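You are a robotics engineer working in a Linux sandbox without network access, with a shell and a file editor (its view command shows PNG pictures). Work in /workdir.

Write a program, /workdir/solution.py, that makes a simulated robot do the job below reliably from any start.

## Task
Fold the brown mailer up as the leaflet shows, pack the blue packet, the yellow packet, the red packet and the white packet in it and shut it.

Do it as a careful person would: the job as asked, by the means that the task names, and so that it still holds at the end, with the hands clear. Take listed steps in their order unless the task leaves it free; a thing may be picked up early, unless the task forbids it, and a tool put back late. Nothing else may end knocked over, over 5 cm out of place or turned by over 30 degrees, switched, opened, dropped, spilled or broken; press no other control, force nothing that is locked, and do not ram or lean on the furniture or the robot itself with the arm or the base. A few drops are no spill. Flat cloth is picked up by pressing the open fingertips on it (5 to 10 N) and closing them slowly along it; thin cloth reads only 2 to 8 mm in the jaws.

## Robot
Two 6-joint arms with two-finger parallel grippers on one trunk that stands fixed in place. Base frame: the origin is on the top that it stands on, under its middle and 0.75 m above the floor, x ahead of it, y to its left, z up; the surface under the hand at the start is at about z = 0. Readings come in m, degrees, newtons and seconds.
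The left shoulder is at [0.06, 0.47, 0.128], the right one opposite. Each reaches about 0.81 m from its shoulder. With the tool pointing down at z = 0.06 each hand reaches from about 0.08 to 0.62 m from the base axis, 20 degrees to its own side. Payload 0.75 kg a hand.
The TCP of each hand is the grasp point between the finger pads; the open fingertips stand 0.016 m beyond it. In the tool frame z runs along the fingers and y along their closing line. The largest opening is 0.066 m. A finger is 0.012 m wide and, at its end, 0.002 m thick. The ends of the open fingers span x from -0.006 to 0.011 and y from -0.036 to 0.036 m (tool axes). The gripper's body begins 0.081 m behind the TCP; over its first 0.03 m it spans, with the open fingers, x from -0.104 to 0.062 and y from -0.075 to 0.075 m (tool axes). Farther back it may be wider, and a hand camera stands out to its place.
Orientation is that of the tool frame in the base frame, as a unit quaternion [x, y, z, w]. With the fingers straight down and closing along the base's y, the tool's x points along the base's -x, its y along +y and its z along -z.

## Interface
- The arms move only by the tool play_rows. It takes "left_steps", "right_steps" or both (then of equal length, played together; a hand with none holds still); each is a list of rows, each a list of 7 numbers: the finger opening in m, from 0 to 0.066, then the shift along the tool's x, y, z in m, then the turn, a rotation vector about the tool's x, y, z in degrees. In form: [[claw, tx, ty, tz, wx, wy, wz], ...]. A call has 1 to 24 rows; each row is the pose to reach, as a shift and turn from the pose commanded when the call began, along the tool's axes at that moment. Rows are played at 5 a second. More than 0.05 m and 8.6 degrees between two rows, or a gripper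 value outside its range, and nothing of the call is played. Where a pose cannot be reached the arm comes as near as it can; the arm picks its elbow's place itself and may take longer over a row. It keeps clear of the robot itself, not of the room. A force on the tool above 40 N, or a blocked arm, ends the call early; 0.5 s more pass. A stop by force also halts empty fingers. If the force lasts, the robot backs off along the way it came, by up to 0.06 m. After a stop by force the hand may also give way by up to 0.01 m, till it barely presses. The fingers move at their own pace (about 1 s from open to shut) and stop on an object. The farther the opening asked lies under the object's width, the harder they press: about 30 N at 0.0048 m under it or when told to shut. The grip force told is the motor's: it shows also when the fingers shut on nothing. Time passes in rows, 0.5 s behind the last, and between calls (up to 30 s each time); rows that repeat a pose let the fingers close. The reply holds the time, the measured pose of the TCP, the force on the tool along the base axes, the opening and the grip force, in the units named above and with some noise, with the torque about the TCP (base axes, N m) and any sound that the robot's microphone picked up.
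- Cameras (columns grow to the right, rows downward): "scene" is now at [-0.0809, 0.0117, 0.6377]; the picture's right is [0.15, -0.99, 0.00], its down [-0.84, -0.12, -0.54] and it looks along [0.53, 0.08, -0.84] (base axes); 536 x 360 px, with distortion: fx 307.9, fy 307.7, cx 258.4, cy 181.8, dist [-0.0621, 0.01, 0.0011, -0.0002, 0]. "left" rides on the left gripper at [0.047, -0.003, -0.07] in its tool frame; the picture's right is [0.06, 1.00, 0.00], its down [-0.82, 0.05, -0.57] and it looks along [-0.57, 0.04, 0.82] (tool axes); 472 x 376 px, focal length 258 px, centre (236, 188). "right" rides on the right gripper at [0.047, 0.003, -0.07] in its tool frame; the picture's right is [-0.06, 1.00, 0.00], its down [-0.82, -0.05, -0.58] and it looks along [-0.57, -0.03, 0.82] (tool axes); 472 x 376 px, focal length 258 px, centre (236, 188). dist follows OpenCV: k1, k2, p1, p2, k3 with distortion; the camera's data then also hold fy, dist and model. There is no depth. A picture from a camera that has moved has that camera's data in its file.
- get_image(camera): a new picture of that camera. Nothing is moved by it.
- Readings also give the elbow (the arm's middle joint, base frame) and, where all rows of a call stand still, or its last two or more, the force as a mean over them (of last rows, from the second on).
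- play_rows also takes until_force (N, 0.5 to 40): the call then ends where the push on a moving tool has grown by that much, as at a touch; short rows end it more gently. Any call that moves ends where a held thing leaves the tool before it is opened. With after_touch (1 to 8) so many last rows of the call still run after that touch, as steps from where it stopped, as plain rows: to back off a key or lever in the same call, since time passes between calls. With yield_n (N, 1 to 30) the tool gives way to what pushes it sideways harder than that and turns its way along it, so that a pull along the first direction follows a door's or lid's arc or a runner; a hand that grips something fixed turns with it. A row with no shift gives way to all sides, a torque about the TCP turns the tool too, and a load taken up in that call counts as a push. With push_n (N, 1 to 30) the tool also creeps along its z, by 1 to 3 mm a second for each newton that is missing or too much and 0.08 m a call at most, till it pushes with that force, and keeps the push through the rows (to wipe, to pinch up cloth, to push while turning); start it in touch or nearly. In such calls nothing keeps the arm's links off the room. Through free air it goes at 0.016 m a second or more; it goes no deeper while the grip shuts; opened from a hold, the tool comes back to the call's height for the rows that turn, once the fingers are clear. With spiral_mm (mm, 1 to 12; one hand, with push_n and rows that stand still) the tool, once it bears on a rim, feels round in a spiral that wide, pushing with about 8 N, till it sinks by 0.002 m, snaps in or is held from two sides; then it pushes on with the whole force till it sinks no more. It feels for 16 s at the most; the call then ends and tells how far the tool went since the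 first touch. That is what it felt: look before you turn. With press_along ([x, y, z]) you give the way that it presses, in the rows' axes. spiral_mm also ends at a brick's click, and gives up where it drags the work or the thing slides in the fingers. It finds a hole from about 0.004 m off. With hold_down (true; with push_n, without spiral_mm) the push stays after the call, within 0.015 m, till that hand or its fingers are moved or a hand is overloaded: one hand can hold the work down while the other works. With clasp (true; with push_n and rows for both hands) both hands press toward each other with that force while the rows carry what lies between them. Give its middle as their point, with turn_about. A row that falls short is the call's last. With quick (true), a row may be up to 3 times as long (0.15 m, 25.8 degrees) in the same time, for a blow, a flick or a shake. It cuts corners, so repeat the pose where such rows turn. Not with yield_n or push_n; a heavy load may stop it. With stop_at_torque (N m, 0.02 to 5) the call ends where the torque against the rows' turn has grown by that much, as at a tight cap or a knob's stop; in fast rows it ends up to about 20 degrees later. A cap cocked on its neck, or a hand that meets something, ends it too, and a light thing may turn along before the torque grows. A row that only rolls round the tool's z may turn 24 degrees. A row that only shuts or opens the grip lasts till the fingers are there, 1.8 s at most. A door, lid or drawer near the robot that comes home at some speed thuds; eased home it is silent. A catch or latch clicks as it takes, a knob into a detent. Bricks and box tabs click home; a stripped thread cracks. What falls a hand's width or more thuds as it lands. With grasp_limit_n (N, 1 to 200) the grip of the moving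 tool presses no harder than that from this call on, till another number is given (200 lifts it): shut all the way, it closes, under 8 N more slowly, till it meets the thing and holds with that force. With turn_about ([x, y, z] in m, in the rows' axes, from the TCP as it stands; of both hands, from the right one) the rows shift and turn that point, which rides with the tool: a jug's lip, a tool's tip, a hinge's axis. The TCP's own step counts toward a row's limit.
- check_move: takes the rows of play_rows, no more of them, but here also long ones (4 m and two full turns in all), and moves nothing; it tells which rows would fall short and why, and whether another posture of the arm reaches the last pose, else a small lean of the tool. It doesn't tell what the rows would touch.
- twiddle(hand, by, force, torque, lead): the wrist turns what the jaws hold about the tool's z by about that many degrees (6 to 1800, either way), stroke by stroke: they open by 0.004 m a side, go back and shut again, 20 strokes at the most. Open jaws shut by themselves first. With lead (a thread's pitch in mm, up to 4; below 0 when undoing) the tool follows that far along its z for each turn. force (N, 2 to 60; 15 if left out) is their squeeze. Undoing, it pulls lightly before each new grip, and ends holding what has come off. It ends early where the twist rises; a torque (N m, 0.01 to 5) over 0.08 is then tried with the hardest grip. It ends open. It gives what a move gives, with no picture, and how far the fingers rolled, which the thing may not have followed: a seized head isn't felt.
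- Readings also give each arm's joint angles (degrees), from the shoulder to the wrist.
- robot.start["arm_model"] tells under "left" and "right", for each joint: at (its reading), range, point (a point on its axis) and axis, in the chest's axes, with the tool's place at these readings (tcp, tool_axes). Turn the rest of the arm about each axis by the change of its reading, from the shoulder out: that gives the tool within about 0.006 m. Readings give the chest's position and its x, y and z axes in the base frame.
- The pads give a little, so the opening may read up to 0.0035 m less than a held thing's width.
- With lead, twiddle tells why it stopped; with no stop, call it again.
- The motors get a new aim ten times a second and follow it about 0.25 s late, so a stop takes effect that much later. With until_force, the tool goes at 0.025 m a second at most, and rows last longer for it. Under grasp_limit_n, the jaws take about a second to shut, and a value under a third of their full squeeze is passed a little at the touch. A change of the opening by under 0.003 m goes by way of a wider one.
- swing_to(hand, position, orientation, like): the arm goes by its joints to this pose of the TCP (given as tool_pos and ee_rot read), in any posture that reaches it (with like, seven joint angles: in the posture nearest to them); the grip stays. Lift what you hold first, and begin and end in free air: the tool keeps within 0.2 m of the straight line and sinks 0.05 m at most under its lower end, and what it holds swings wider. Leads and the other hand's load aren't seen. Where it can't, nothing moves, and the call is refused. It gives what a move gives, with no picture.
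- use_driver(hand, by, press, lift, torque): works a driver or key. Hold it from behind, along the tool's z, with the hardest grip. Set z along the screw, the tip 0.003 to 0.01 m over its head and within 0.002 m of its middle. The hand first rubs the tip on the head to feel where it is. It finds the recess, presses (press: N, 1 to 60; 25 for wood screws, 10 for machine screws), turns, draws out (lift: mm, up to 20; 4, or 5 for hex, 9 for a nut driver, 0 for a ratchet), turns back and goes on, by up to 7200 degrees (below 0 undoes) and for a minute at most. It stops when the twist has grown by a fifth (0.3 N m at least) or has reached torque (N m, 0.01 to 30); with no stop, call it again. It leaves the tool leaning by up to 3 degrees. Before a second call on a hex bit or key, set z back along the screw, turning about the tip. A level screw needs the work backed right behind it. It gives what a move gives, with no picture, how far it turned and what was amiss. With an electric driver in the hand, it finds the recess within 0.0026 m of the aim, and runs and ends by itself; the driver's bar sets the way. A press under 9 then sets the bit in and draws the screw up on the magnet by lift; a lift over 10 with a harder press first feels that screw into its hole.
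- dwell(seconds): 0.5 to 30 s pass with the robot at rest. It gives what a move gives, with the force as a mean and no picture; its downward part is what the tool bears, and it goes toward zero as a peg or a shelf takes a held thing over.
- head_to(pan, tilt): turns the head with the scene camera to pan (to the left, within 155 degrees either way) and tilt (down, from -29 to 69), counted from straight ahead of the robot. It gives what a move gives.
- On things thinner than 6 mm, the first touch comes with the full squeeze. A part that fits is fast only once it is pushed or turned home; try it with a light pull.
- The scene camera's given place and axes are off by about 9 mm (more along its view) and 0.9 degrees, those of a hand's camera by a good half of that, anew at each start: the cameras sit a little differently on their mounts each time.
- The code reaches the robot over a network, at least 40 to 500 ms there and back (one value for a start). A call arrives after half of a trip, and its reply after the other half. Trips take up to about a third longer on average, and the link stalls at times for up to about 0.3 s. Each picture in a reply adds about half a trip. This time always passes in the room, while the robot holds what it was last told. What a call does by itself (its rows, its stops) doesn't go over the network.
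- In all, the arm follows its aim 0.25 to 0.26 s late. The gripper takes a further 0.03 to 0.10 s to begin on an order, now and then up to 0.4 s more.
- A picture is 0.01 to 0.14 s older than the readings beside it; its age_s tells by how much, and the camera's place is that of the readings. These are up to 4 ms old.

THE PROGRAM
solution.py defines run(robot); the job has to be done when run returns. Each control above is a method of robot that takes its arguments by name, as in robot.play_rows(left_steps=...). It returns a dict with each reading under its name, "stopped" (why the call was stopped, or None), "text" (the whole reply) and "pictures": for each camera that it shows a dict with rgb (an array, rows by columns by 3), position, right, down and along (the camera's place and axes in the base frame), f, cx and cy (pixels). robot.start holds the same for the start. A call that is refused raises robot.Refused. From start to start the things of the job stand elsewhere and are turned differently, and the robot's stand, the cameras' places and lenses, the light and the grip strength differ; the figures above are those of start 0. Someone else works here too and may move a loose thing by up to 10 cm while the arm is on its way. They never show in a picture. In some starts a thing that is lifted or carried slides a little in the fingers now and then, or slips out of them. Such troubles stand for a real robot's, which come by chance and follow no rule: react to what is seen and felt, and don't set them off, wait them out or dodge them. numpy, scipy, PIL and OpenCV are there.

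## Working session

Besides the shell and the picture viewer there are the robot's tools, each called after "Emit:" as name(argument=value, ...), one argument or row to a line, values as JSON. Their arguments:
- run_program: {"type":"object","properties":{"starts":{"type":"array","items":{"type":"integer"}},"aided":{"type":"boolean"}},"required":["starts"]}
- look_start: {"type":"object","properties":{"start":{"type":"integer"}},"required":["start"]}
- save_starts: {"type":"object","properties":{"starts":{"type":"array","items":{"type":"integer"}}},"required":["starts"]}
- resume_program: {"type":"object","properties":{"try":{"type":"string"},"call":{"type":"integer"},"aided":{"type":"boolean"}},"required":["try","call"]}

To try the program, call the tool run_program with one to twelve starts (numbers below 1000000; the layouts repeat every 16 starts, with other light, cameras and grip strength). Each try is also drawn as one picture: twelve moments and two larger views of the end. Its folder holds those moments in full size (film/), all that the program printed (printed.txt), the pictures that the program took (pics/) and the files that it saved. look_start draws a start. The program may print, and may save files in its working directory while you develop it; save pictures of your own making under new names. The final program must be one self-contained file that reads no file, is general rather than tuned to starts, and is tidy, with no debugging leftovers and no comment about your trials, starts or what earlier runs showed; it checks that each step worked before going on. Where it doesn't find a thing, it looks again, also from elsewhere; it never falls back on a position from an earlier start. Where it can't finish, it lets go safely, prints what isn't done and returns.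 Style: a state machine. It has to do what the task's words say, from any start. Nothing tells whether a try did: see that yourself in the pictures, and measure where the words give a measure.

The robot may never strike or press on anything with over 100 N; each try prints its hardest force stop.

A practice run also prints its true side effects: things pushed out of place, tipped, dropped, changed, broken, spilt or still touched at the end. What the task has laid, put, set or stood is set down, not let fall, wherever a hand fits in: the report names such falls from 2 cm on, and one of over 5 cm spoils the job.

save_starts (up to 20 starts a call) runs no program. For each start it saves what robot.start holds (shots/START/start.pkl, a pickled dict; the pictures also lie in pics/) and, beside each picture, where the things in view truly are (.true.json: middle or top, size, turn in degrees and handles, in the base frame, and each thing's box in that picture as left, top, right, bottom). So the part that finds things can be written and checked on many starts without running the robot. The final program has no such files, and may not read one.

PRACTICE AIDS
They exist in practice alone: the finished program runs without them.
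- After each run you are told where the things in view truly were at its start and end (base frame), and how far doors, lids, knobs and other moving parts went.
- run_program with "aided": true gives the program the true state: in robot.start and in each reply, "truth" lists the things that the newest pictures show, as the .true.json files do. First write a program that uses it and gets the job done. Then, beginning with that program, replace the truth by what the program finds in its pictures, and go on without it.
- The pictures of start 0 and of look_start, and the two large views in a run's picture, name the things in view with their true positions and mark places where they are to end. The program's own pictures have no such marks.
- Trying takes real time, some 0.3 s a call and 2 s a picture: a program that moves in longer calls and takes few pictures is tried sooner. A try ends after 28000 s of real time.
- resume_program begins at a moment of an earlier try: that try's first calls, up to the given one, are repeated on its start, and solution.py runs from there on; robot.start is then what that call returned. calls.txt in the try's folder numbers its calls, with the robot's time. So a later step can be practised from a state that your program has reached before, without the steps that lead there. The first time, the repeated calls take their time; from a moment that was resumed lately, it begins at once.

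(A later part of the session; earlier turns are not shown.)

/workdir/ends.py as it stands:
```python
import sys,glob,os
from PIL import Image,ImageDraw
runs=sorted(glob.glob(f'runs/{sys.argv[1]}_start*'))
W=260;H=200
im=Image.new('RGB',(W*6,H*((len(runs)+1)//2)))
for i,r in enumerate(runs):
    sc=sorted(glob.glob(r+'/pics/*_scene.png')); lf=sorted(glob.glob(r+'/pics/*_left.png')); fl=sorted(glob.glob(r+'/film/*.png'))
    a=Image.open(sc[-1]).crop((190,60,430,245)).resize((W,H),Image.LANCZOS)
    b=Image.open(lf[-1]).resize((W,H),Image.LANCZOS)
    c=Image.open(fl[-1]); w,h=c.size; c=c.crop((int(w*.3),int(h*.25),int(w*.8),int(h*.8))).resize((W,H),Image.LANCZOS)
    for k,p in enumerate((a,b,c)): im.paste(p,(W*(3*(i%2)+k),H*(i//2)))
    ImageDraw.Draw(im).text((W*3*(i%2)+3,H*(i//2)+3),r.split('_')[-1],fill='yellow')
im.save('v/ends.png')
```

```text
start 70051: the program ran to its end; ended at 1121 s after 529 calls; force stops 0; side effects: none; picture: runs/097_start70051/film.png
truly, at the start (base frame, m): brown mailer middle [0.18, 0.286, 0.002], turned -74.0 degrees; blue packet middle [0.576, 0.231, 0.008], turned 8.0 degrees; brown mailer inside top [0.184, 0.287, 0.003], turned -74.0 degrees; yellow packet middle [0.363, 0.071, 0.008], turned 23.0 degrees; red packet middle [0.555, 0.342, 0.008], turned -81.0 degrees; white packet middle [0.375, -0.059, 0.008], turned -82.0 degrees; leaflet middle [0.494, -0.56, 0.133], turned -90.0 degrees; large grey hook middle [0.301, -0.376, 0.005], turned -10.0 degrees; white neck cover middle [0.275, -0.26, 0.007], turned -78.0 degrees; brown mailer left back ear middle [0.237, 0.442, 0.002], turned to 0.0 degrees (shut 90.0, open 0.0); black grip pad middle [0.195, -0.305, 0.004], turned -105.0 degrees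; white hanger frame middle [0.157, -0.56, 0.01], turned -90.0 degrees; brown mailer back wall middle [0.275, 0.312, 0.002], turned to -0.0 degrees (shut 90.0, open 0.0); brown mailer left lid wing middle [0.337, 0.454, 0.002], turned to 0.0 degrees (shut 90.0, open 0.0); brown mailer left outer wall middle [0.143, 0.421, 0.002], turned to 0.0 degrees (shut 90.0, open 0.0); brown mailer lid middle [0.368, 0.338, 0.002], turned to -0.0 degrees (shut 90.0, open 0.0)
truly, at the end (base frame, m): white neck cover middle [0.275, -0.26, 0.007], turned -78.0 degrees; wide steel spring middle [0.2, -0.235, 0.01], turned -70.0 degrees; black grip pad middle [0.195, -0.305, 0.004], turned -105.0 degrees; large grey hook middle [0.301, -0.376, 0.005], turned -10.0 degrees; brown mailer right wall top middle [0.237, -0.019, 0.064], turned to 93.6 degrees (shut 90.0, open 0.0); white hanger lever middle [0.094, -0.216, 0.004], turned -85.0 degrees; brown mailer left wall top middle [0.241, 0.192, 0.065], turned to 90.5 degrees (shut 90.0, open 0.0); blue hanger jaw middle [0.074, -0.293, 0.012], turned -96.0 degrees; brown mailer right outer wall middle [0.237, -0.022, 0.033], turned to 89.6 degrees (shut 90.0, open 0.0); brown mailer right inner wall middle [0.237, -0.015, 0.033], turned to 85.8 degrees (shut 90.0, open 0.0); brown mailer right lid wing middle [0.236, -0.011, 0.039], turned to 90.0 degrees (shut 90.0, open 0.0); teal dryer arm middle [0.475, 0.548, 0.008], turned -173.0 degrees; brown mailer right front ear middle [0.197, -0.018, 0.034], turned to 89.5 degrees (shut 90.0, open 0.0); brown mailer left outer wall middle [0.241, 0.195, 0.033], turned to 89.6 degrees (shut 90.0, open 0.0); brown mailer left inner wall middle [0.241, 0.188, 0.033], turned to 88.9 degrees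 (shut 90.0, open 0.0); brown mailer left lid wing middle [0.24, 0.183, 0.039], turned to 91.9 degrees (shut 90.0, open 0.0)
truly, parts that move: brown mailer left back ear turns from 90 (shut) to 0 (open) degrees: 0 at the start, -1.1 to 168.4 on the way, 89.6 at the end; brown mailer back wall turns from 90 (shut) to 0 (open) degrees: -0 at the start, -0.5 to 139.7 on the way, 91.2 at the end; brown mailer left lid wing turns from 90 (shut) to 0 (open) degrees: 0 at the start, -0.9 to 172 on the way, 91.9 at the end; brown mailer left outer wall turns from 90 (shut) to 0 (open) degrees: 0 at the start, 0 to 90.4 on the way, 89.6 at the end; brown mailer lid turns from 90 (shut) to 0 (open) degrees: -0 at the start, -3 to 90.8 on the way, 90.8 at the end; brown mailer left wall top turns from 90 (shut) to 0 (open) degrees: 0 at the start, 0 to 97.4 on the way, 90.5 at the end; brown mailer tuck flap turns from 90 (shut) to 0 (open) degrees: -0 at the start, -1.8 to 116.7 on the way, 88.7 at the end; brown mailer left inner wall turns from 90 (shut) to 0 (open) degrees: 0 at the start, 0 to 109.6 on the way, 88.9 at the end
The mailer is folded, packed and shut.

start 70068: the program ran to its end; ended at 1315 s after 530 calls; force stops 0; side effects: none; picture: runs/097_start70068/film.png
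truly, at the start (base frame, m): brown mailer middle [0.233, 0.37, 0.002], turned -91.0 degrees; blue packet middle [0.597, 0.291, 0.008], turned -121.0 degrees; brown mailer inside top [0.237, 0.37, 0.003], turned -91.0 degrees; yellow packet middle [0.302, 0.02, 0.008], turned -47.0 degrees; red packet middle [0.363, 0.104, 0.008], turned 11.0 degrees; white packet middle [0.157, 0.046, 0.008], turned -5.0 degrees; leaflet middle [0.494, -0.51, 0.133], turned -90.0 degrees; brown mailer back wall middle [0.331, 0.368, 0.002], turned to -0.0 degrees (shut 90.0, open 0.0); brown mailer lid middle [0.428, 0.366, 0.002], turned to 0.0 degrees (shut 90.0, open 0.0); brown mailer left back ear middle [0.333, 0.503, 0.002], turned to 0.0 degrees (shut 90.0, open 0.0); large grey hook middle [0.301, -0.326, 0.005], turned -10.0 degrees; brown mailer left lid wing middle [0.432, 0.486, 0.002], turned to 0.0 degrees (shut 90.0, open 0.0); brown mailer right back ear middle [0.327, 0.233, 0.002], turned to 0.0 degrees (shut 90.0, open 0.0); brown mailer left outer wall middle [0.237, 0.51, 0.002], turned to 0.0 degrees (shut 90.0, open 0.0); brown mailer right lid wing middle [0.426, 0.245, 0.002], turned to 0.0 degrees (shut 90.0, open 0.0); brown mailer right outer wall middle [0.23, 0.23, 0.002], turned to 0.0 degrees (shut 90.0, open 0.0)
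truly, at the end (base frame, m): white neck cover middle [0.275, -0.21, 0.007], turned -78.0 degrees; wide steel spring middle [0.2, -0.185, 0.01], turned -70.0 degrees; large grey hook middle [0.301, -0.326, 0.005], turned -10.0 degrees; black grip pad middle [0.195, -0.255, 0.004], turned -105.0 degrees; brown mailer right wall top middle [0.235, -0.019, 0.064], turned to 92.2 degrees (shut 90.0, open 0.0); blue hanger jaw middle [0.074, -0.243, 0.012], turned -96.0 degrees; brown mailer left wall top middle [0.244, 0.191, 0.065], turned to 90.6 degrees (shut 90.0, open 0.0); white hanger lever middle [0.094, -0.166, 0.004], turned -85.0 degrees; brown mailer right outer wall middle [0.235, -0.023, 0.033], turned to 89.6 degrees (shut 90.0, open 0.0); brown mailer right inner wall middle [0.236, -0.016, 0.033], turned to 87.1 degrees (shut 90.0, open 0.0); brown mailer right lid wing middle [0.235, -0.011, 0.039], turned to 90.9 degrees (shut 90.0, open 0.0); brown mailer left outer wall middle [0.244, 0.194, 0.033], turned to 89.6 degrees (shut 90.0, open 0.0); brown mailer left inner wall middle [0.244, 0.187, 0.033], turned to 88.8 degrees (shut 90.0, open 0.0); brown mailer left lid wing middle [0.243, 0.183, 0.039], turned to 89.1 degrees (shut 90.0, open 0.0); teal dryer arm middle [0.475, 0.598, 0.008], turned -173.0 degrees; grey end stop middle [0.02, -0.34, 0.007], turned -100.0 degrees
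truly, parts that move: brown mailer back wall turns from 90 (shut) to 0 (open) degrees: -0 at the start, -0.6 to 140.3 on the way, 91.2 at the end; brown mailer lid turns from 90 (shut) to 0 (open) degrees: 0 at the start, -2.4 to 90.8 on the way, 90.8 at the end; brown mailer left back ear turns from 90 (shut) to 0 (open) degrees: 0 at the start, -1.1 to 168.4 on the way, 89.6 at the end; brown mailer left lid wing turns from 90 (shut) to 0 (open) degrees: 0 at the start, 0 to 172 on the way, 89.1 at the end; brown mailer right back ear turns from 90 (shut) to 0 (open) degrees: 0 at the start, -33.4 to 167 on the way, 89.6 at the end; brown mailer left outer wall turns from 90 (shut) to 0 (open) degrees: 0 at the start, 0 to 90.4 on the way, 89.6 at the end; brown mailer right lid wing turns from 90 (shut) to 0 (open) degrees: 0 at the start, 0 to 172 on the way, 90.9 at the end; brown mailer right outer wall turns from 90 (shut) to 0 (open) degrees: 0 at the start, 0 to 90.4 on the way, 89.6 at the end
The mailer is folded, packed and shut.

start 70085: the program ran to its end; ended at 1380 s after 531 calls; force stops 0; side effects: none; picture: runs/097_start70085/film.png
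truly, at the start (base frame, m): brown mailer middle [0.136, 0.254, 0.002], turned -104.0 degrees; blue packet middle [0.362, 0.079, 0.01], turned 127.0 degrees; brown mailer inside top [0.14, 0.253, 0.003], turned -104.0 degrees; yellow packet middle [0.226, -0.07, 0.008], turned -86.0 degrees; red packet middle [0.554, 0.227, 0.008], turned -3.0 degrees; white packet middle [0.342, -0.06, 0.008], turned 111.0 degrees; leaflet middle [0.494, -0.56, 0.133], turned -90.0 degrees; large grey hook middle [0.301, -0.376, 0.005], turned -10.0 degrees; brown mailer left back ear middle [0.262, 0.362, 0.002], turned to 0.0 degrees (shut 90.0, open 0.0); teal dryer arm middle [0.475, 0.548, 0.008], turned -173.0 degrees; brown mailer left lid wing middle [0.355, 0.325, 0.002], turned to 0.0 degrees (shut 90.0, open 0.0); brown mailer left inner wall middle [0.186, 0.457, 0.002], turned to 0.0 degrees (shut 90.0, open 0.0); brown mailer left wall top middle [0.178, 0.424, 0.002], turned to 0.0 degrees (shut 90.0, open 0.0); brown mailer left outer wall middle [0.169, 0.39, 0.002], turned to -0.0 degrees (shut 90.0, open 0.0); white neck cover middle [0.275, -0.26, 0.007], turned -78.0 degrees; black grip pad middle [0.195, -0.305, 0.004], turned -105.0 degrees
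truly, at the end (base frame, m): white neck cover middle [0.275, -0.26, 0.007], turned -78.0 degrees; wide steel spring middle [0.2, -0.235, 0.01], turned -70.0 degrees; black grip pad middle [0.195, -0.305, 0.004], turned -105.0 degrees; large grey hook middle [0.301, -0.376, 0.005], turned -10.0 degrees; white hanger lever middle [0.094, -0.216, 0.004], turned -85.0 degrees; brown mailer right wall top middle [0.231, -0.017, 0.064], turned to 94.3 degrees (shut 90.0, open 0.0); brown mailer left wall top middle [0.243, 0.193, 0.065], turned to 90.8 degrees (shut 90.0, open 0.0); blue hanger jaw middle [0.074, -0.293, 0.012], turned -96.0 degrees; teal dryer arm middle [0.475, 0.548, 0.008], turned -173.0 degrees; brown mailer right outer wall middle [0.231, -0.02, 0.033], turned to 89.6 degrees (shut 90.0, open 0.0); brown mailer left outer wall middle [0.243, 0.196, 0.033], turned to 89.6 degrees (shut 90.0, open 0.0); brown mailer right inner wall middle [0.231, -0.013, 0.033], turned to 85.1 degrees (shut 90.0, open 0.0); brown mailer right lid wing middle [0.231, -0.008, 0.039], turned to 91.4 degrees (shut 90.0, open 0.0); brown mailer left inner wall middle [0.242, 0.189, 0.033], turned to 88.6 degrees (shut 90.0, open 0.0); brown mailer left lid wing middle [0.242, 0.185, 0.039], turned to 89.1 degrees (shut 90.0, open 0.0); leaflet middle [0.541, -0.101, 0.133], turned -92.0 degrees
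truly, parts that move: brown mailer left back ear turns from 90 (shut) to 0 (open) degrees: 0 at the start, -1.2 to 170.1 on the way, 89.6 at the end; brown mailer left lid wing turns from 90 (shut) to 0 (open) degrees: 0 at the start, 0 to 172 on the way, 89.1 at the end; brown mailer left inner wall turns from 90 (shut) to 0 (open) degrees: 0 at the start, 0 to 109.4 on the way, 88.6 at the end; brown mailer left wall top turns from 90 (shut) to 0 (open) degrees: 0 at the start, 0 to 98 on the way, 90.8 at the end; brown mailer left outer wall turns from 90 (shut) to 0 (open) degrees: -0 at the start, -0 to 90.4 on the way, 89.6 at the end; brown mailer back wall turns from 90 (shut) to 0 (open) degrees: -0 at the start, -0.5 to 140.3 on the way, 91.2 at the end; brown mailer lid turns from 90 (shut) to 0 (open) degrees: -0 at the start, -1.7 to 90.8 on the way, 90.8 at the end; brown mailer tuck flap turns from 90 (shut) to 0 (open) degrees: 0 at the start, -3.2 to 118.8 on the way, 88.7 at the end
The mailer is folded, packed and shut.

start 70102: the program ran to its end; ended at 1144 s after 529 calls; force stops 0; side effects: none; picture: runs/097_start70102/film.png
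truly, at the start (base frame, m): brown mailer middle [0.096, 0.266, 0.002], turned -92.0 degrees; blue packet middle [0.499, 0.289, 0.008], turned 32.0 degrees; brown mailer inside top [0.1, 0.266, 0.003], turned -92.0 degrees; yellow packet middle [0.257, 0.033, 0.008], turned -13.0 degrees; red packet middle [0.455, 0.384, 0.008], turned -107.0 degrees; white packet middle [0.227, -0.085, 0.008], turned -3.0 degrees; leaflet middle [0.494, -0.56, 0.133], turned -90.0 degrees; large grey hook middle [0.301, -0.376, 0.005], turned -10.0 degrees; brown mailer left lid wing middle [0.297, 0.379, 0.002], turned to 0.0 degrees (shut 90.0, open 0.0); teal dryer arm middle [0.475, 0.548, 0.008], turned -173.0 degrees; brown mailer left back ear middle [0.198, 0.397, 0.002], turned to 0.0 degrees (shut 90.0, open 0.0); brown mailer tuck flap middle [0.383, 0.254, 0.002], turned to -0.0 degrees (shut 90.0, open 0.0); brown mailer lid middle [0.29, 0.258, 0.002], turned to -0.0 degrees (shut 90.0, open 0.0); white neck cover middle [0.275, -0.26, 0.007], turned -78.0 degrees; black grip pad middle [0.195, -0.305, 0.004], turned -105.0 degrees; brown mailer back wall middle [0.194, 0.262, 0.002], turned to -0.0 degrees (shut 90.0, open 0.0)
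truly, at the end (base frame, m): white neck cover middle [0.275, -0.26, 0.007], turned -78.0 degrees; wide steel spring middle [0.2, -0.235, 0.01], turned -70.0 degrees; black grip pad middle [0.195, -0.305, 0.004], turned -105.0 degrees; large grey hook middle [0.301, -0.376, 0.005], turned -10.0 degrees; brown mailer right wall top middle [0.22, -0.027, 0.064], turned to 92.4 degrees (shut 90.0, open 0.0); white hanger lever middle [0.094, -0.216, 0.004], turned -85.0 degrees; blue hanger jaw middle [0.074, -0.293, 0.012], turned -96.0 degrees; brown mailer left wall top middle [0.233, 0.183, 0.064], turned to 91.6 degrees (shut 90.0, open 0.0); brown mailer right outer wall middle [0.22, -0.03, 0.033], turned to 89.6 degrees (shut 90.0, open 0.0); brown mailer right inner wall middle [0.221, -0.023, 0.033], turned to 86.9 degrees (shut 90.0, open 0.0); teal dryer arm middle [0.475, 0.548, 0.008], turned -173.0 degrees; brown mailer right lid wing middle [0.22, -0.019, 0.039], turned to 90.1 degrees (shut 90.0, open 0.0); brown mailer left outer wall middle [0.233, 0.187, 0.033], turned to 89.6 degrees (shut 90.0, open 0.0); brown mailer left inner wall middle [0.232, 0.179, 0.033], turned to 87.8 degrees (shut 90.0, open 0.0); brown mailer left lid wing middle [0.232, 0.175, 0.039], turned to 91.4 degrees (shut 90.0, open 0.0); leaflet middle [0.5, -0.043, 0.133], turned -88.0 degrees
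truly, parts that move: brown mailer left lid wing turns from 90 (shut) to 0 (open) degrees: 0 at the start, 0 to 172 on the way, 91.4 at the end; brown mailer left back ear turns from 90 (shut) to 0 (open) degrees: 0 at the start, -1.1 to 168.1 on the way, 89.6 at the end; brown mailer tuck flap turns from 90 (shut) to 0 (open) degrees: -0 at the start, -1.7 to 119.2 on the way, 88.7 at the end; brown mailer lid turns from 90 (shut) to 0 (open) degrees: -0 at the start, -2.5 to 90.8 on the way, 90.8 at the end; brown mailer back wall turns from 90 (shut) to 0 (open) degrees: -0 at the start, -1.8 to 140.7 on the way, 91.2 at the end; brown mailer left outer wall turns from 90 (shut) to 0 (open) degrees: 0 at the start, 0 to 90.3 on the way, 89.6 at the end; brown mailer right lid wing turns from 90 (shut) to 0 (open) degrees: 0 at the start, -1.4 to 172 on the way, 90.1 at the end; brown mailer right back ear turns from 90 (shut) to 0 (open) degrees: 0 at the start, -32.7 to 163.7 on the way, 89.6 at the end
The mailer is folded, packed and shut.

start 70119: the program ran to its end; ended at 1347 s after 581 calls; force stops 0; side effects: none; picture: runs/097_start70119/film.png
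truly, at the start (base frame, m): brown mailer middle [0.171, 0.279, 0.002], turned -70.0 degrees; blue packet middle [0.4, 0.167, 0.008], turned -12.0 degrees; brown mailer inside top [0.175, 0.28, 0.003], turned -70.0 degrees; yellow packet middle [0.346, -0.116, 0.008], turned 27.0 degrees; red packet middle [0.531, 0.369, 0.008], turned -47.0 degrees; white packet middle [0.111, -0.073, 0.008], turned 41.0 degrees; leaflet middle [0.494, -0.56, 0.133], turned -90.0 degrees; large grey hook middle [0.301, -0.376, 0.005], turned -10.0 degrees; white neck cover middle [0.275, -0.26, 0.007], turned -78.0 degrees; brown mailer back wall middle [0.264, 0.312, 0.002], turned to -0.0 degrees (shut 90.0, open 0.0); brown mailer lid middle [0.355, 0.344, 0.002], turned to -0.0 degrees (shut 90.0, open 0.0); brown mailer left back ear middle [0.217, 0.438, 0.002], turned to 0.0 degrees (shut 90.0, open 0.0); brown mailer left lid wing middle [0.316, 0.458, 0.002], turned to 0.0 degrees (shut 90.0, open 0.0); black grip pad middle [0.195, -0.305, 0.004], turned -105.0 degrees; white hanger frame middle [0.157, -0.56, 0.01], turned -90.0 degrees; brown mailer left outer wall middle [0.124, 0.411, 0.002], turned to 0.0 degrees (shut 90.0, open 0.0)
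truly, at the end (base frame, m): white neck cover middle [0.275, -0.26, 0.007], turned -78.0 degrees; wide steel spring middle [0.2, -0.235, 0.01], turned -70.0 degrees; black grip pad middle [0.195, -0.305, 0.004], turned -105.0 degrees; large grey hook middle [0.301, -0.376, 0.005], turned -10.0 degrees; white hanger lever middle [0.094, -0.216, 0.004], turned -85.0 degrees; brown mailer right wall top middle [0.231, -0.016, 0.064], turned to 91.2 degrees (shut 90.0, open 0.0); brown mailer left wall top middle [0.242, 0.194, 0.065], turned to 90.0 degrees (shut 90.0, open 0.0); blue hanger jaw middle [0.074, -0.293, 0.012], turned -96.0 degrees; teal dryer arm middle [0.475, 0.548, 0.008], turned -173.0 degrees; brown mailer right outer wall middle [0.231, -0.019, 0.033], turned to 89.6 degrees (shut 90.0, open 0.0); brown mailer right inner wall middle [0.231, -0.012, 0.033], turned to 88.1 degrees (shut 90.0, open 0.0); brown mailer left outer wall middle [0.242, 0.198, 0.033], turned to 89.6 degrees (shut 90.0, open 0.0); brown mailer left inner wall middle [0.241, 0.191, 0.034], turned to 89.3 degrees (shut 90.0, open 0.0); brown mailer left lid wing middle [0.241, 0.186, 0.039], turned to 91.2 degrees (shut 90.0, open 0.0); leaflet middle [0.543, -0.112, 0.133], turned -88.0 degrees; grey end stop middle [0.02, -0.39, 0.007], turned -100.0 degrees
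truly, parts that move: brown mailer back wall turns from 90 (shut) to 0 (open) degrees: -0 at the start, -0.6 to 140.1 on the way, 91.2 at the end; brown mailer lid turns from 90 (shut) to 0 (open) degrees: -0 at the start, -2.4 to 90.8 on the way, 90.8 at the end; brown mailer left back ear turns from 90 (shut) to 0 (open) degrees: 0 at the start, -1 to 166.4 on the way, 89.6 at the end; brown mailer left lid wing turns from 90 (shut) to 0 (open) degrees: 0 at the start, 0 to 172 on the way, 91.2 at the end; brown mailer left outer wall turns from 90 (shut) to 0 (open) degrees: 0 at the start, 0 to 90.4 on the way, 89.6 at the end; brown mailer tuck flap turns from 90 (shut) to 0 (open) degrees: -0 at the start, -2 to 115.7 on the way, 88.7 at the end; brown mailer right lid wing turns from 90 (shut) to 0 (open) degrees: 0 at the start, 0 to 172 on the way, 90.6 at the end; brown mailer right back ear turns from 90 (shut) to 0 (open) degrees: 0 at the start, -32.4 to 165.7 on the way, 89.6 at the end
clear work area: the white packet was not gripped
The mailer is folded, packed and shut.

start 70136: the program ran to its end; ended at 1334 s after 558 calls; force stops 0; side effects: none; picture: runs/097_start70136/film.png
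truly, at the start (base frame, m): brown mailer middle [0.185, 0.199, 0.002], turned 97.0 degrees; blue packet middle [0.505, 0.399, 0.008], turned -85.0 degrees; brown mailer inside top [0.181, 0.198, 0.003], turned 97.0 degrees; yellow packet middle [0.167, -0.12, 0.008], turned 136.0 degrees; red packet middle [0.362, 0.032, 0.008], turned 59.0 degrees; white packet middle [0.31, -0.111, 0.008], turned 47.0 degrees; leaflet middle [0.518, -0.096, 0.133], turned -88.0 degrees; brown mailer left front ear middle [0.298, 0.077, 0.002], turned to -0.0 degrees (shut 90.0, open 0.0); brown mailer left inner wall middle [0.211, -0.009, 0.002], turned to 0.0 degrees (shut 90.0, open 0.0); brown mailer right front ear middle [0.264, 0.345, 0.002], turned to -0.0 degrees (shut 90.0, open 0.0); brown mailer left wall top middle [0.207, 0.025, 0.002], turned to 0.0 degrees (shut 90.0, open 0.0); brown mailer left outer wall middle [0.203, 0.06, 0.002], turned to 0.0 degrees (shut 90.0, open 0.0); brown mailer front wall middle [0.282, 0.211, 0.002], turned to 0.0 degrees (shut 90.0, open 0.0); brown mailer right outer wall middle [0.168, 0.338, 0.002], turned to 0.0 degrees (shut 90.0, open 0.0); brown mailer right wall top middle [0.163, 0.372, 0.002], turned to 0.0 degrees (shut 90.0, open 0.0); brown mailer right inner wall middle [0.159, 0.406, 0.002], turned to 0.0 degrees (shut 90.0, open 0.0)
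truly, at the end (base frame, m): white neck cover middle [0.275, -0.26, 0.007], turned -78.0 degrees; wide steel spring middle [0.2, -0.235, 0.01], turned -70.0 degrees; black grip pad middle [0.195, -0.305, 0.004], turned -105.0 degrees; large grey hook middle [0.301, -0.376, 0.005], turned -10.0 degrees; brown mailer right wall top middle [0.228, -0.03, 0.064], turned to 93.7 degrees (shut 90.0, open 0.0); white hanger lever middle [0.094, -0.216, 0.004], turned -85.0 degrees; blue hanger jaw middle [0.074, -0.293, 0.012], turned -96.0 degrees; brown mailer right outer wall middle [0.228, -0.033, 0.033], turned to 89.6 degrees (shut 90.0, open 0.0); brown mailer left wall top middle [0.236, 0.181, 0.065], turned to 90.7 degrees (shut 90.0, open 0.0); brown mailer right inner wall middle [0.228, -0.026, 0.033], turned to 85.7 degrees (shut 90.0, open 0.0); teal dryer arm middle [0.475, 0.548, 0.008], turned -173.0 degrees; brown mailer left outer wall middle [0.236, 0.184, 0.033], turned to 89.6 degrees (shut 90.0, open 0.0); brown mailer left inner wall middle [0.235, 0.177, 0.033], turned to 88.6 degrees (shut 90.0, open 0.0); brown mailer left lid wing middle [0.235, 0.172, 0.039], turned to 90.8 degrees (shut 90.0, open 0.0); leaflet middle [0.518, -0.096, 0.133], turned -88.0 degrees; brown mailer lid middle [0.232, 0.076, 0.062], turned to 90.8 degrees (shut 90.0, open 0.0)
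truly, parts that move: brown mailer left front ear turns from 90 (shut) to 0 (open) degrees: -0 at the start, -21.2 to 170.9 on the way, 89.5 at the end; brown mailer left inner wall turns from 90 (shut) to 0 (open) degrees: 0 at the start, 0 to 110.2 on the way, 88.6 at the end; brown mailer right front ear turns from 90 (shut) to 0 (open) degrees: -0 at the start, -35.8 to 172 on the way, 89.6 at the end; brown mailer left wall top turns from 90 (shut) to 0 (open) degrees: 0 at the start, 0 to 97.8 on the way, 90.7 at the end; brown mailer left outer wall turns from 90 (shut) to 0 (open) degrees: 0 at the start, 0 to 90.4 on the way, 89.6 at the end; brown mailer front wall turns from 90 (shut) to 0 (open) degrees: 0 at the start, 0 to 144.8 on the way, 85.5 at the end; brown mailer right outer wall turns from 90 (shut) to 0 (open) degrees: 0 at the start, 0 to 90.4 on the way, 89.6 at the end; brown mailer right wall top turns from 90 (shut) to 0 (open) degrees: 0 at the start, 0 to 97.8 on the way, 93.7 at the end
The mailer is folded, packed and shut.

start 70153: the program ran to its end; ended at 1390 s after 577 calls; force stops 0; side effects: none; picture: runs/097_start70153/film.png
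truly, at the start (base frame, m): brown mailer middle [0.066, 0.284, 0.002], turned -93.0 degrees; blue packet middle [0.497, 0.398, 0.008], turned 20.0 degrees; brown mailer inside top [0.07, 0.284, 0.003], turned -93.0 degrees; yellow packet middle [0.121, -0.051, 0.008], turned 117.0 degrees; red packet middle [0.456, 0.298, 0.008], turned -72.0 degrees; white packet middle [0.365, 0.043, 0.008], turned -46.0 degrees; brown mailer right lid wing middle [0.254, 0.152, 0.002], turned to 0.0 degrees (shut 90.0, open 0.0); brown mailer left lid wing middle [0.269, 0.393, 0.002], turned to 0.0 degrees (shut 90.0, open 0.0); brown mailer right back ear middle [0.154, 0.144, 0.002], turned to 0.0 degrees (shut 90.0, open 0.0); leaflet middle [0.534, -0.107, 0.133], turned -86.0 degrees; brown mailer lid middle [0.26, 0.273, 0.002], turned to -0.0 degrees (shut 90.0, open 0.0); brown mailer left back ear middle [0.17, 0.413, 0.002], turned to 0.0 degrees (shut 90.0, open 0.0); brown mailer tuck flap middle [0.352, 0.267, 0.002], turned to -0.0 degrees (shut 90.0, open 0.0); brown mailer right inner wall middle [0.053, 0.076, 0.002], turned to 0.0 degrees (shut 90.0, open 0.0); brown mailer back wall middle [0.164, 0.278, 0.002], turned to -0.0 degrees (shut 90.0, open 0.0); wide steel spring middle [0.2, -0.235, 0.01], turned -70.0 degrees
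truly, at the end (base frame, m): white neck cover middle [0.275, -0.26, 0.007], turned -78.0 degrees; wide steel spring middle [0.2, -0.235, 0.01], turned -70.0 degrees; black grip pad middle [0.195, -0.305, 0.004], turned -105.0 degrees; large grey hook middle [0.301, -0.376, 0.005], turned -10.0 degrees; brown mailer right wall top middle [0.234, -0.024, 0.064], turned to 92.5 degrees (shut 90.0, open 0.0); white hanger lever middle [0.094, -0.216, 0.004], turned -85.0 degrees; blue hanger jaw middle [0.074, -0.293, 0.012], turned -96.0 degrees; brown mailer left wall top middle [0.242, 0.186, 0.065], turned to 90.7 degrees (shut 90.0, open 0.0); brown mailer right outer wall middle [0.234, -0.028, 0.033], turned to 89.6 degrees (shut 90.0, open 0.0); brown mailer right inner wall middle [0.234, -0.021, 0.033], turned to 86.9 degrees (shut 90.0, open 0.0); teal dryer arm middle [0.475, 0.548, 0.008], turned -173.0 degrees; brown mailer right front ear middle [0.195, -0.023, 0.034], turned to 89.5 degrees (shut 90.0, open 0.0); brown mailer left outer wall middle [0.243, 0.189, 0.033], turned to 89.6 degrees (shut 90.0, open 0.0); brown mailer left inner wall middle [0.242, 0.182, 0.033], turned to 88.6 degrees (shut 90.0, open 0.0); brown mailer left lid wing middle [0.242, 0.177, 0.039], turned to 90.6 degrees (shut 90.0, open 0.0); leaflet middle [0.534, -0.107, 0.133], turned -86.0 degrees
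truly, parts that move: brown mailer right lid wing turns from 90 (shut) to 0 (open) degrees: 0 at the start, 0 to 172 on the way, 93.2 at the end; brown mailer left lid wing turns from 90 (shut) to 0 (open) degrees: 0 at the start, 0 to 172 on the way, 90.6 at the end; brown mailer right back ear turns from 90 (shut) to 0 (open) degrees: 0 at the start, -32.9 to 166.5 on the way, 89.6 at the end; brown mailer lid turns from 90 (shut) to 0 (open) degrees: -0 at the start, -2.5 to 90.8 on the way, 90.8 at the end; brown mailer left back ear turns from 90 (shut) to 0 (open) degrees: 0 at the start, -1.2 to 171.4 on the way, 89.6 at the end; brown mailer tuck flap turns from 90 (shut) to 0 (open) degrees: -0 at the start, -1.9 to 119.1 on the way, 88.7 at the end; brown mailer right inner wall turns from 90 (shut) to 0 (open) degrees: 0 at the start, 0 to 110.2 on the way, 86.9 at the end; brown mailer back wall turns from 90 (shut) to 0 (open) degrees: -0 at the start, -0.6 to 140.8 on the way, 91.2 at the end
spread blank: the yellow packet is no longer where it was seen
clear work area: the white packet was not gripped
The mailer is folded, packed and shut.

start 70170: the program ran to its end; ended at 1348 s after 575 calls; force stops 0; side effects: none; picture: runs/097_start70170/film.png
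truly, at the start (base frame, m): brown mailer middle [0.07, 0.288, 0.002], turned -78.0 degrees; blue packet middle [0.463, 0.284, 0.008], turned 138.0 degrees; brown mailer inside top [0.074, 0.289, 0.003], turned -78.0 degrees; yellow packet middle [0.101, -0.052, 0.008], turned -168.0 degrees; red packet middle [0.348, -0.103, 0.008], turned 82.0 degrees; white packet middle [0.489, 0.156, 0.008], turned 58.0 degrees; leaflet middle [0.494, -0.56, 0.133], turned -90.0 degrees; large grey hook middle [0.301, -0.376, 0.005], turned -10.0 degrees; brown mailer left lid wing middle [0.236, 0.447, 0.002], turned to 0.0 degrees (shut 90.0, open 0.0); white neck cover middle [0.275, -0.26, 0.007], turned -78.0 degrees; brown mailer tuck flap middle [0.351, 0.348, 0.002], turned to -0.0 degrees (shut 90.0, open 0.0); brown mailer lid middle [0.26, 0.329, 0.002], turned to 0.0 degrees (shut 90.0, open 0.0); black grip pad middle [0.195, -0.305, 0.004], turned -105.0 degrees; white hanger frame middle [0.157, -0.56, 0.01], turned -90.0 degrees; brown mailer back wall middle [0.166, 0.309, 0.002], turned to -0.0 degrees (shut 90.0, open 0.0); wide steel spring middle [0.2, -0.235, 0.01], turned -70.0 degrees
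truly, at the end (base frame, m): white neck cover middle [0.275, -0.26, 0.007], turned -78.0 degrees; wide steel spring middle [0.2, -0.235, 0.01], turned -70.0 degrees; black grip pad middle [0.195, -0.305, 0.004], turned -105.0 degrees; large grey hook middle [0.301, -0.376, 0.005], turned -10.0 degrees; white hanger lever middle [0.094, -0.216, 0.004], turned -85.0 degrees; brown mailer right wall top middle [0.218, -0.019, 0.064], turned to 93.5 degrees (shut 90.0, open 0.0); blue hanger jaw middle [0.074, -0.293, 0.012], turned -96.0 degrees; brown mailer left wall top middle [0.234, 0.191, 0.065], turned to 88.9 degrees (shut 90.0, open 0.0); brown mailer right outer wall middle [0.218, -0.022, 0.033], turned to 89.6 degrees (shut 90.0, open 0.0); brown mailer right inner wall middle [0.218, -0.015, 0.033], turned to 85.9 degrees (shut 90.0, open 0.0); brown mailer right lid wing middle [0.218, -0.01, 0.039], turned to 91.0 degrees (shut 90.0, open 0.0); teal dryer arm middle [0.475, 0.548, 0.008], turned -173.0 degrees; brown mailer left outer wall middle [0.234, 0.195, 0.033], turned to 89.6 degrees (shut 90.0, open 0.0); brown mailer left inner wall middle [0.233, 0.187, 0.034], turned to 90.5 degrees (shut 90.0, open 0.0); brown mailer left lid wing middle [0.233, 0.183, 0.039], turned to 90.4 degrees (shut 90.0, open 0.0); leaflet middle [0.538, -0.119, 0.133], turned -90.0 degrees
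truly, parts that move: brown mailer left lid wing turns from 90 (shut) to 0 (open) degrees: 0 at the start, 0 to 172 on the way, 90.4 at the end; brown mailer tuck flap turns from 90 (shut) to 0 (open) degrees: -0 at the start, -2.8 to 117.1 on the way, 88.7 at the end; brown mailer lid turns from 90 (shut) to 0 (open) degrees: 0 at the start, -1.3 to 90.8 on the way, 90.8 at the end; brown mailer back wall turns from 90 (shut) to 0 (open) degrees: -0 at the start, -0 to 141.9 on the way, 91.2 at the end; brown mailer right lid wing turns from 90 (shut) to 0 (open) degrees: 0 at the start, 0 to 172 on the way, 91 at the end; brown mailer left back ear turns from 90 (shut) to 0 (open) degrees: 0 at the start, -3.4 to 169 on the way, 89.6 at the end; brown mailer right back ear turns from 90 (shut) to 0 (open) degrees: 0 at the start, -32.2 to 164.7 on the way, 89.6 at the end; brown mailer right wall top turns from 90 (shut) to 0 (open) degrees: 0 at the start, 0 to 94.1 on the way, 93.5 at the end
fold right wing: a wing of the lid does not stay folded
The mailer is folded, packed and shut.

start 70187: the program ran to its end; ended at 1113 s after 522 calls; force stops 0; side effects: none; picture: runs/097_start70187/film.png
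truly, at the start (base frame, m): brown mailer middle [0.165, 0.229, 0.002], turned -85.0 degrees; blue packet middle [0.563, 0.28, 0.008], turned 70.0 degrees; brown mailer inside top [0.169, 0.229, 0.003], turned -85.0 degrees; yellow packet middle [0.333, -0.043, 0.008], turned -66.0 degrees; red packet middle [0.482, 0.286, 0.011], turned -107.0 degrees; white packet middle [0.323, 0.052, 0.008], turned 69.0 degrees; leaflet middle [0.494, -0.56, 0.133], turned -90.0 degrees; large grey hook middle [0.301, -0.376, 0.005], turned -10.0 degrees; brown mailer left back ear middle [0.251, 0.371, 0.002], turned to 0.0 degrees (shut 90.0, open 0.0); brown mailer left lid wing middle [0.351, 0.365, 0.002], turned to 0.0 degrees (shut 90.0, open 0.0); brown mailer back wall middle [0.263, 0.236, 0.002], turned to -0.0 degrees (shut 90.0, open 0.0); brown mailer lid middle [0.359, 0.244, 0.002], turned to -0.0 degrees (shut 90.0, open 0.0); brown mailer left outer wall middle [0.154, 0.368, 0.002], turned to 0.0 degrees (shut 90.0, open 0.0); brown mailer left wall top middle [0.151, 0.403, 0.002], turned to 0.0 degrees (shut 90.0, open 0.0); brown mailer left inner wall middle [0.148, 0.437, 0.002], turned to 0.0 degrees (shut 90.0, open 0.0); brown mailer tuck flap middle [0.451, 0.252, 0.002], turned to -0.0 degrees (shut 90.0, open 0.0)
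truly, at the end (base frame, m): white neck cover middle [0.275, -0.26, 0.007], turned -78.0 degrees; wide steel spring middle [0.2, -0.235, 0.01], turned -70.0 degrees; black grip pad middle [0.195, -0.305, 0.004], turned -105.0 degrees; large grey hook middle [0.301, -0.376, 0.005], turned -10.0 degrees; white hanger lever middle [0.094, -0.216, 0.004], turned -85.0 degrees; brown mailer right wall top middle [0.228, -0.025, 0.065], turned to 90.3 degrees (shut 90.0, open 0.0); blue hanger jaw middle [0.074, -0.293, 0.012], turned -96.0 degrees; brown mailer right outer wall middle [0.228, -0.028, 0.033], turned to 89.6 degrees (shut 90.0, open 0.0); brown mailer left wall top middle [0.241, 0.185, 0.065], turned to 88.9 degrees (shut 90.0, open 0.0); brown mailer right inner wall middle [0.228, -0.021, 0.033], turned to 89.1 degrees (shut 90.0, open 0.0); brown mailer right lid wing middle [0.228, -0.016, 0.039], turned to 90.6 degrees (shut 90.0, open 0.0); teal dryer arm middle [0.475, 0.548, 0.008], turned -173.0 degrees; brown mailer left outer wall middle [0.242, 0.189, 0.033], turned to 89.6 degrees (shut 90.0, open 0.0); brown mailer left inner wall middle [0.241, 0.182, 0.034], turned to 90.4 degrees (shut 90.0, open 0.0); brown mailer left lid wing middle [0.24, 0.177, 0.039], turned to 89.7 degrees (shut 90.0, open 0.0); leaflet middle [0.527, -0.111, 0.133], turned -92.0 degrees
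truly, parts that move: brown mailer left back ear turns from 90 (shut) to 0 (open) degrees: 0 at the start, -1.2 to 170.4 on the way, 89.6 at the end; brown mailer left lid wing turns from 90 (shut) to 0 (open) degrees: 0 at the start, 0 to 172 on the way, 89.7 at the end; brown mailer back wall turns from 90 (shut) to 0 (open) degrees: -0 at the start, -0.6 to 140.7 on the way, 91.2 at the end; brown mailer lid turns from 90 (shut) to 0 (open) degrees: -0 at the start, -2.3 to 90.8 on the way, 90.8 at the end; brown mailer left outer wall turns from 90 (shut) to 0 (open) degrees: 0 at the start, 0 to 90.4 on the way, 89.6 at the end; brown mailer left wall top turns from 90 (shut) to 0 (open) degrees: 0 at the start, 0 to 97.6 on the way, 88.9 at the end; brown mailer left inner wall turns from 90 (shut) to 0 (open) degrees: 0 at the start, 0 to 110.7 on the way, 90.4 at the end; brown mailer tuck flap turns from 90 (shut) to 0 (open) degrees: -0 at the start, -2.3 to 119.6 on the way, 88.7 at the end
The mailer is folded, packed and shut.
```

```bash
cd /workdir && cmp solution.py solution_097.py && echo same && wc -l solution.py && python3 ends.py 097 && ls v/ends.png
```

```text
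same
1927 solution.py
v/ends.png
```

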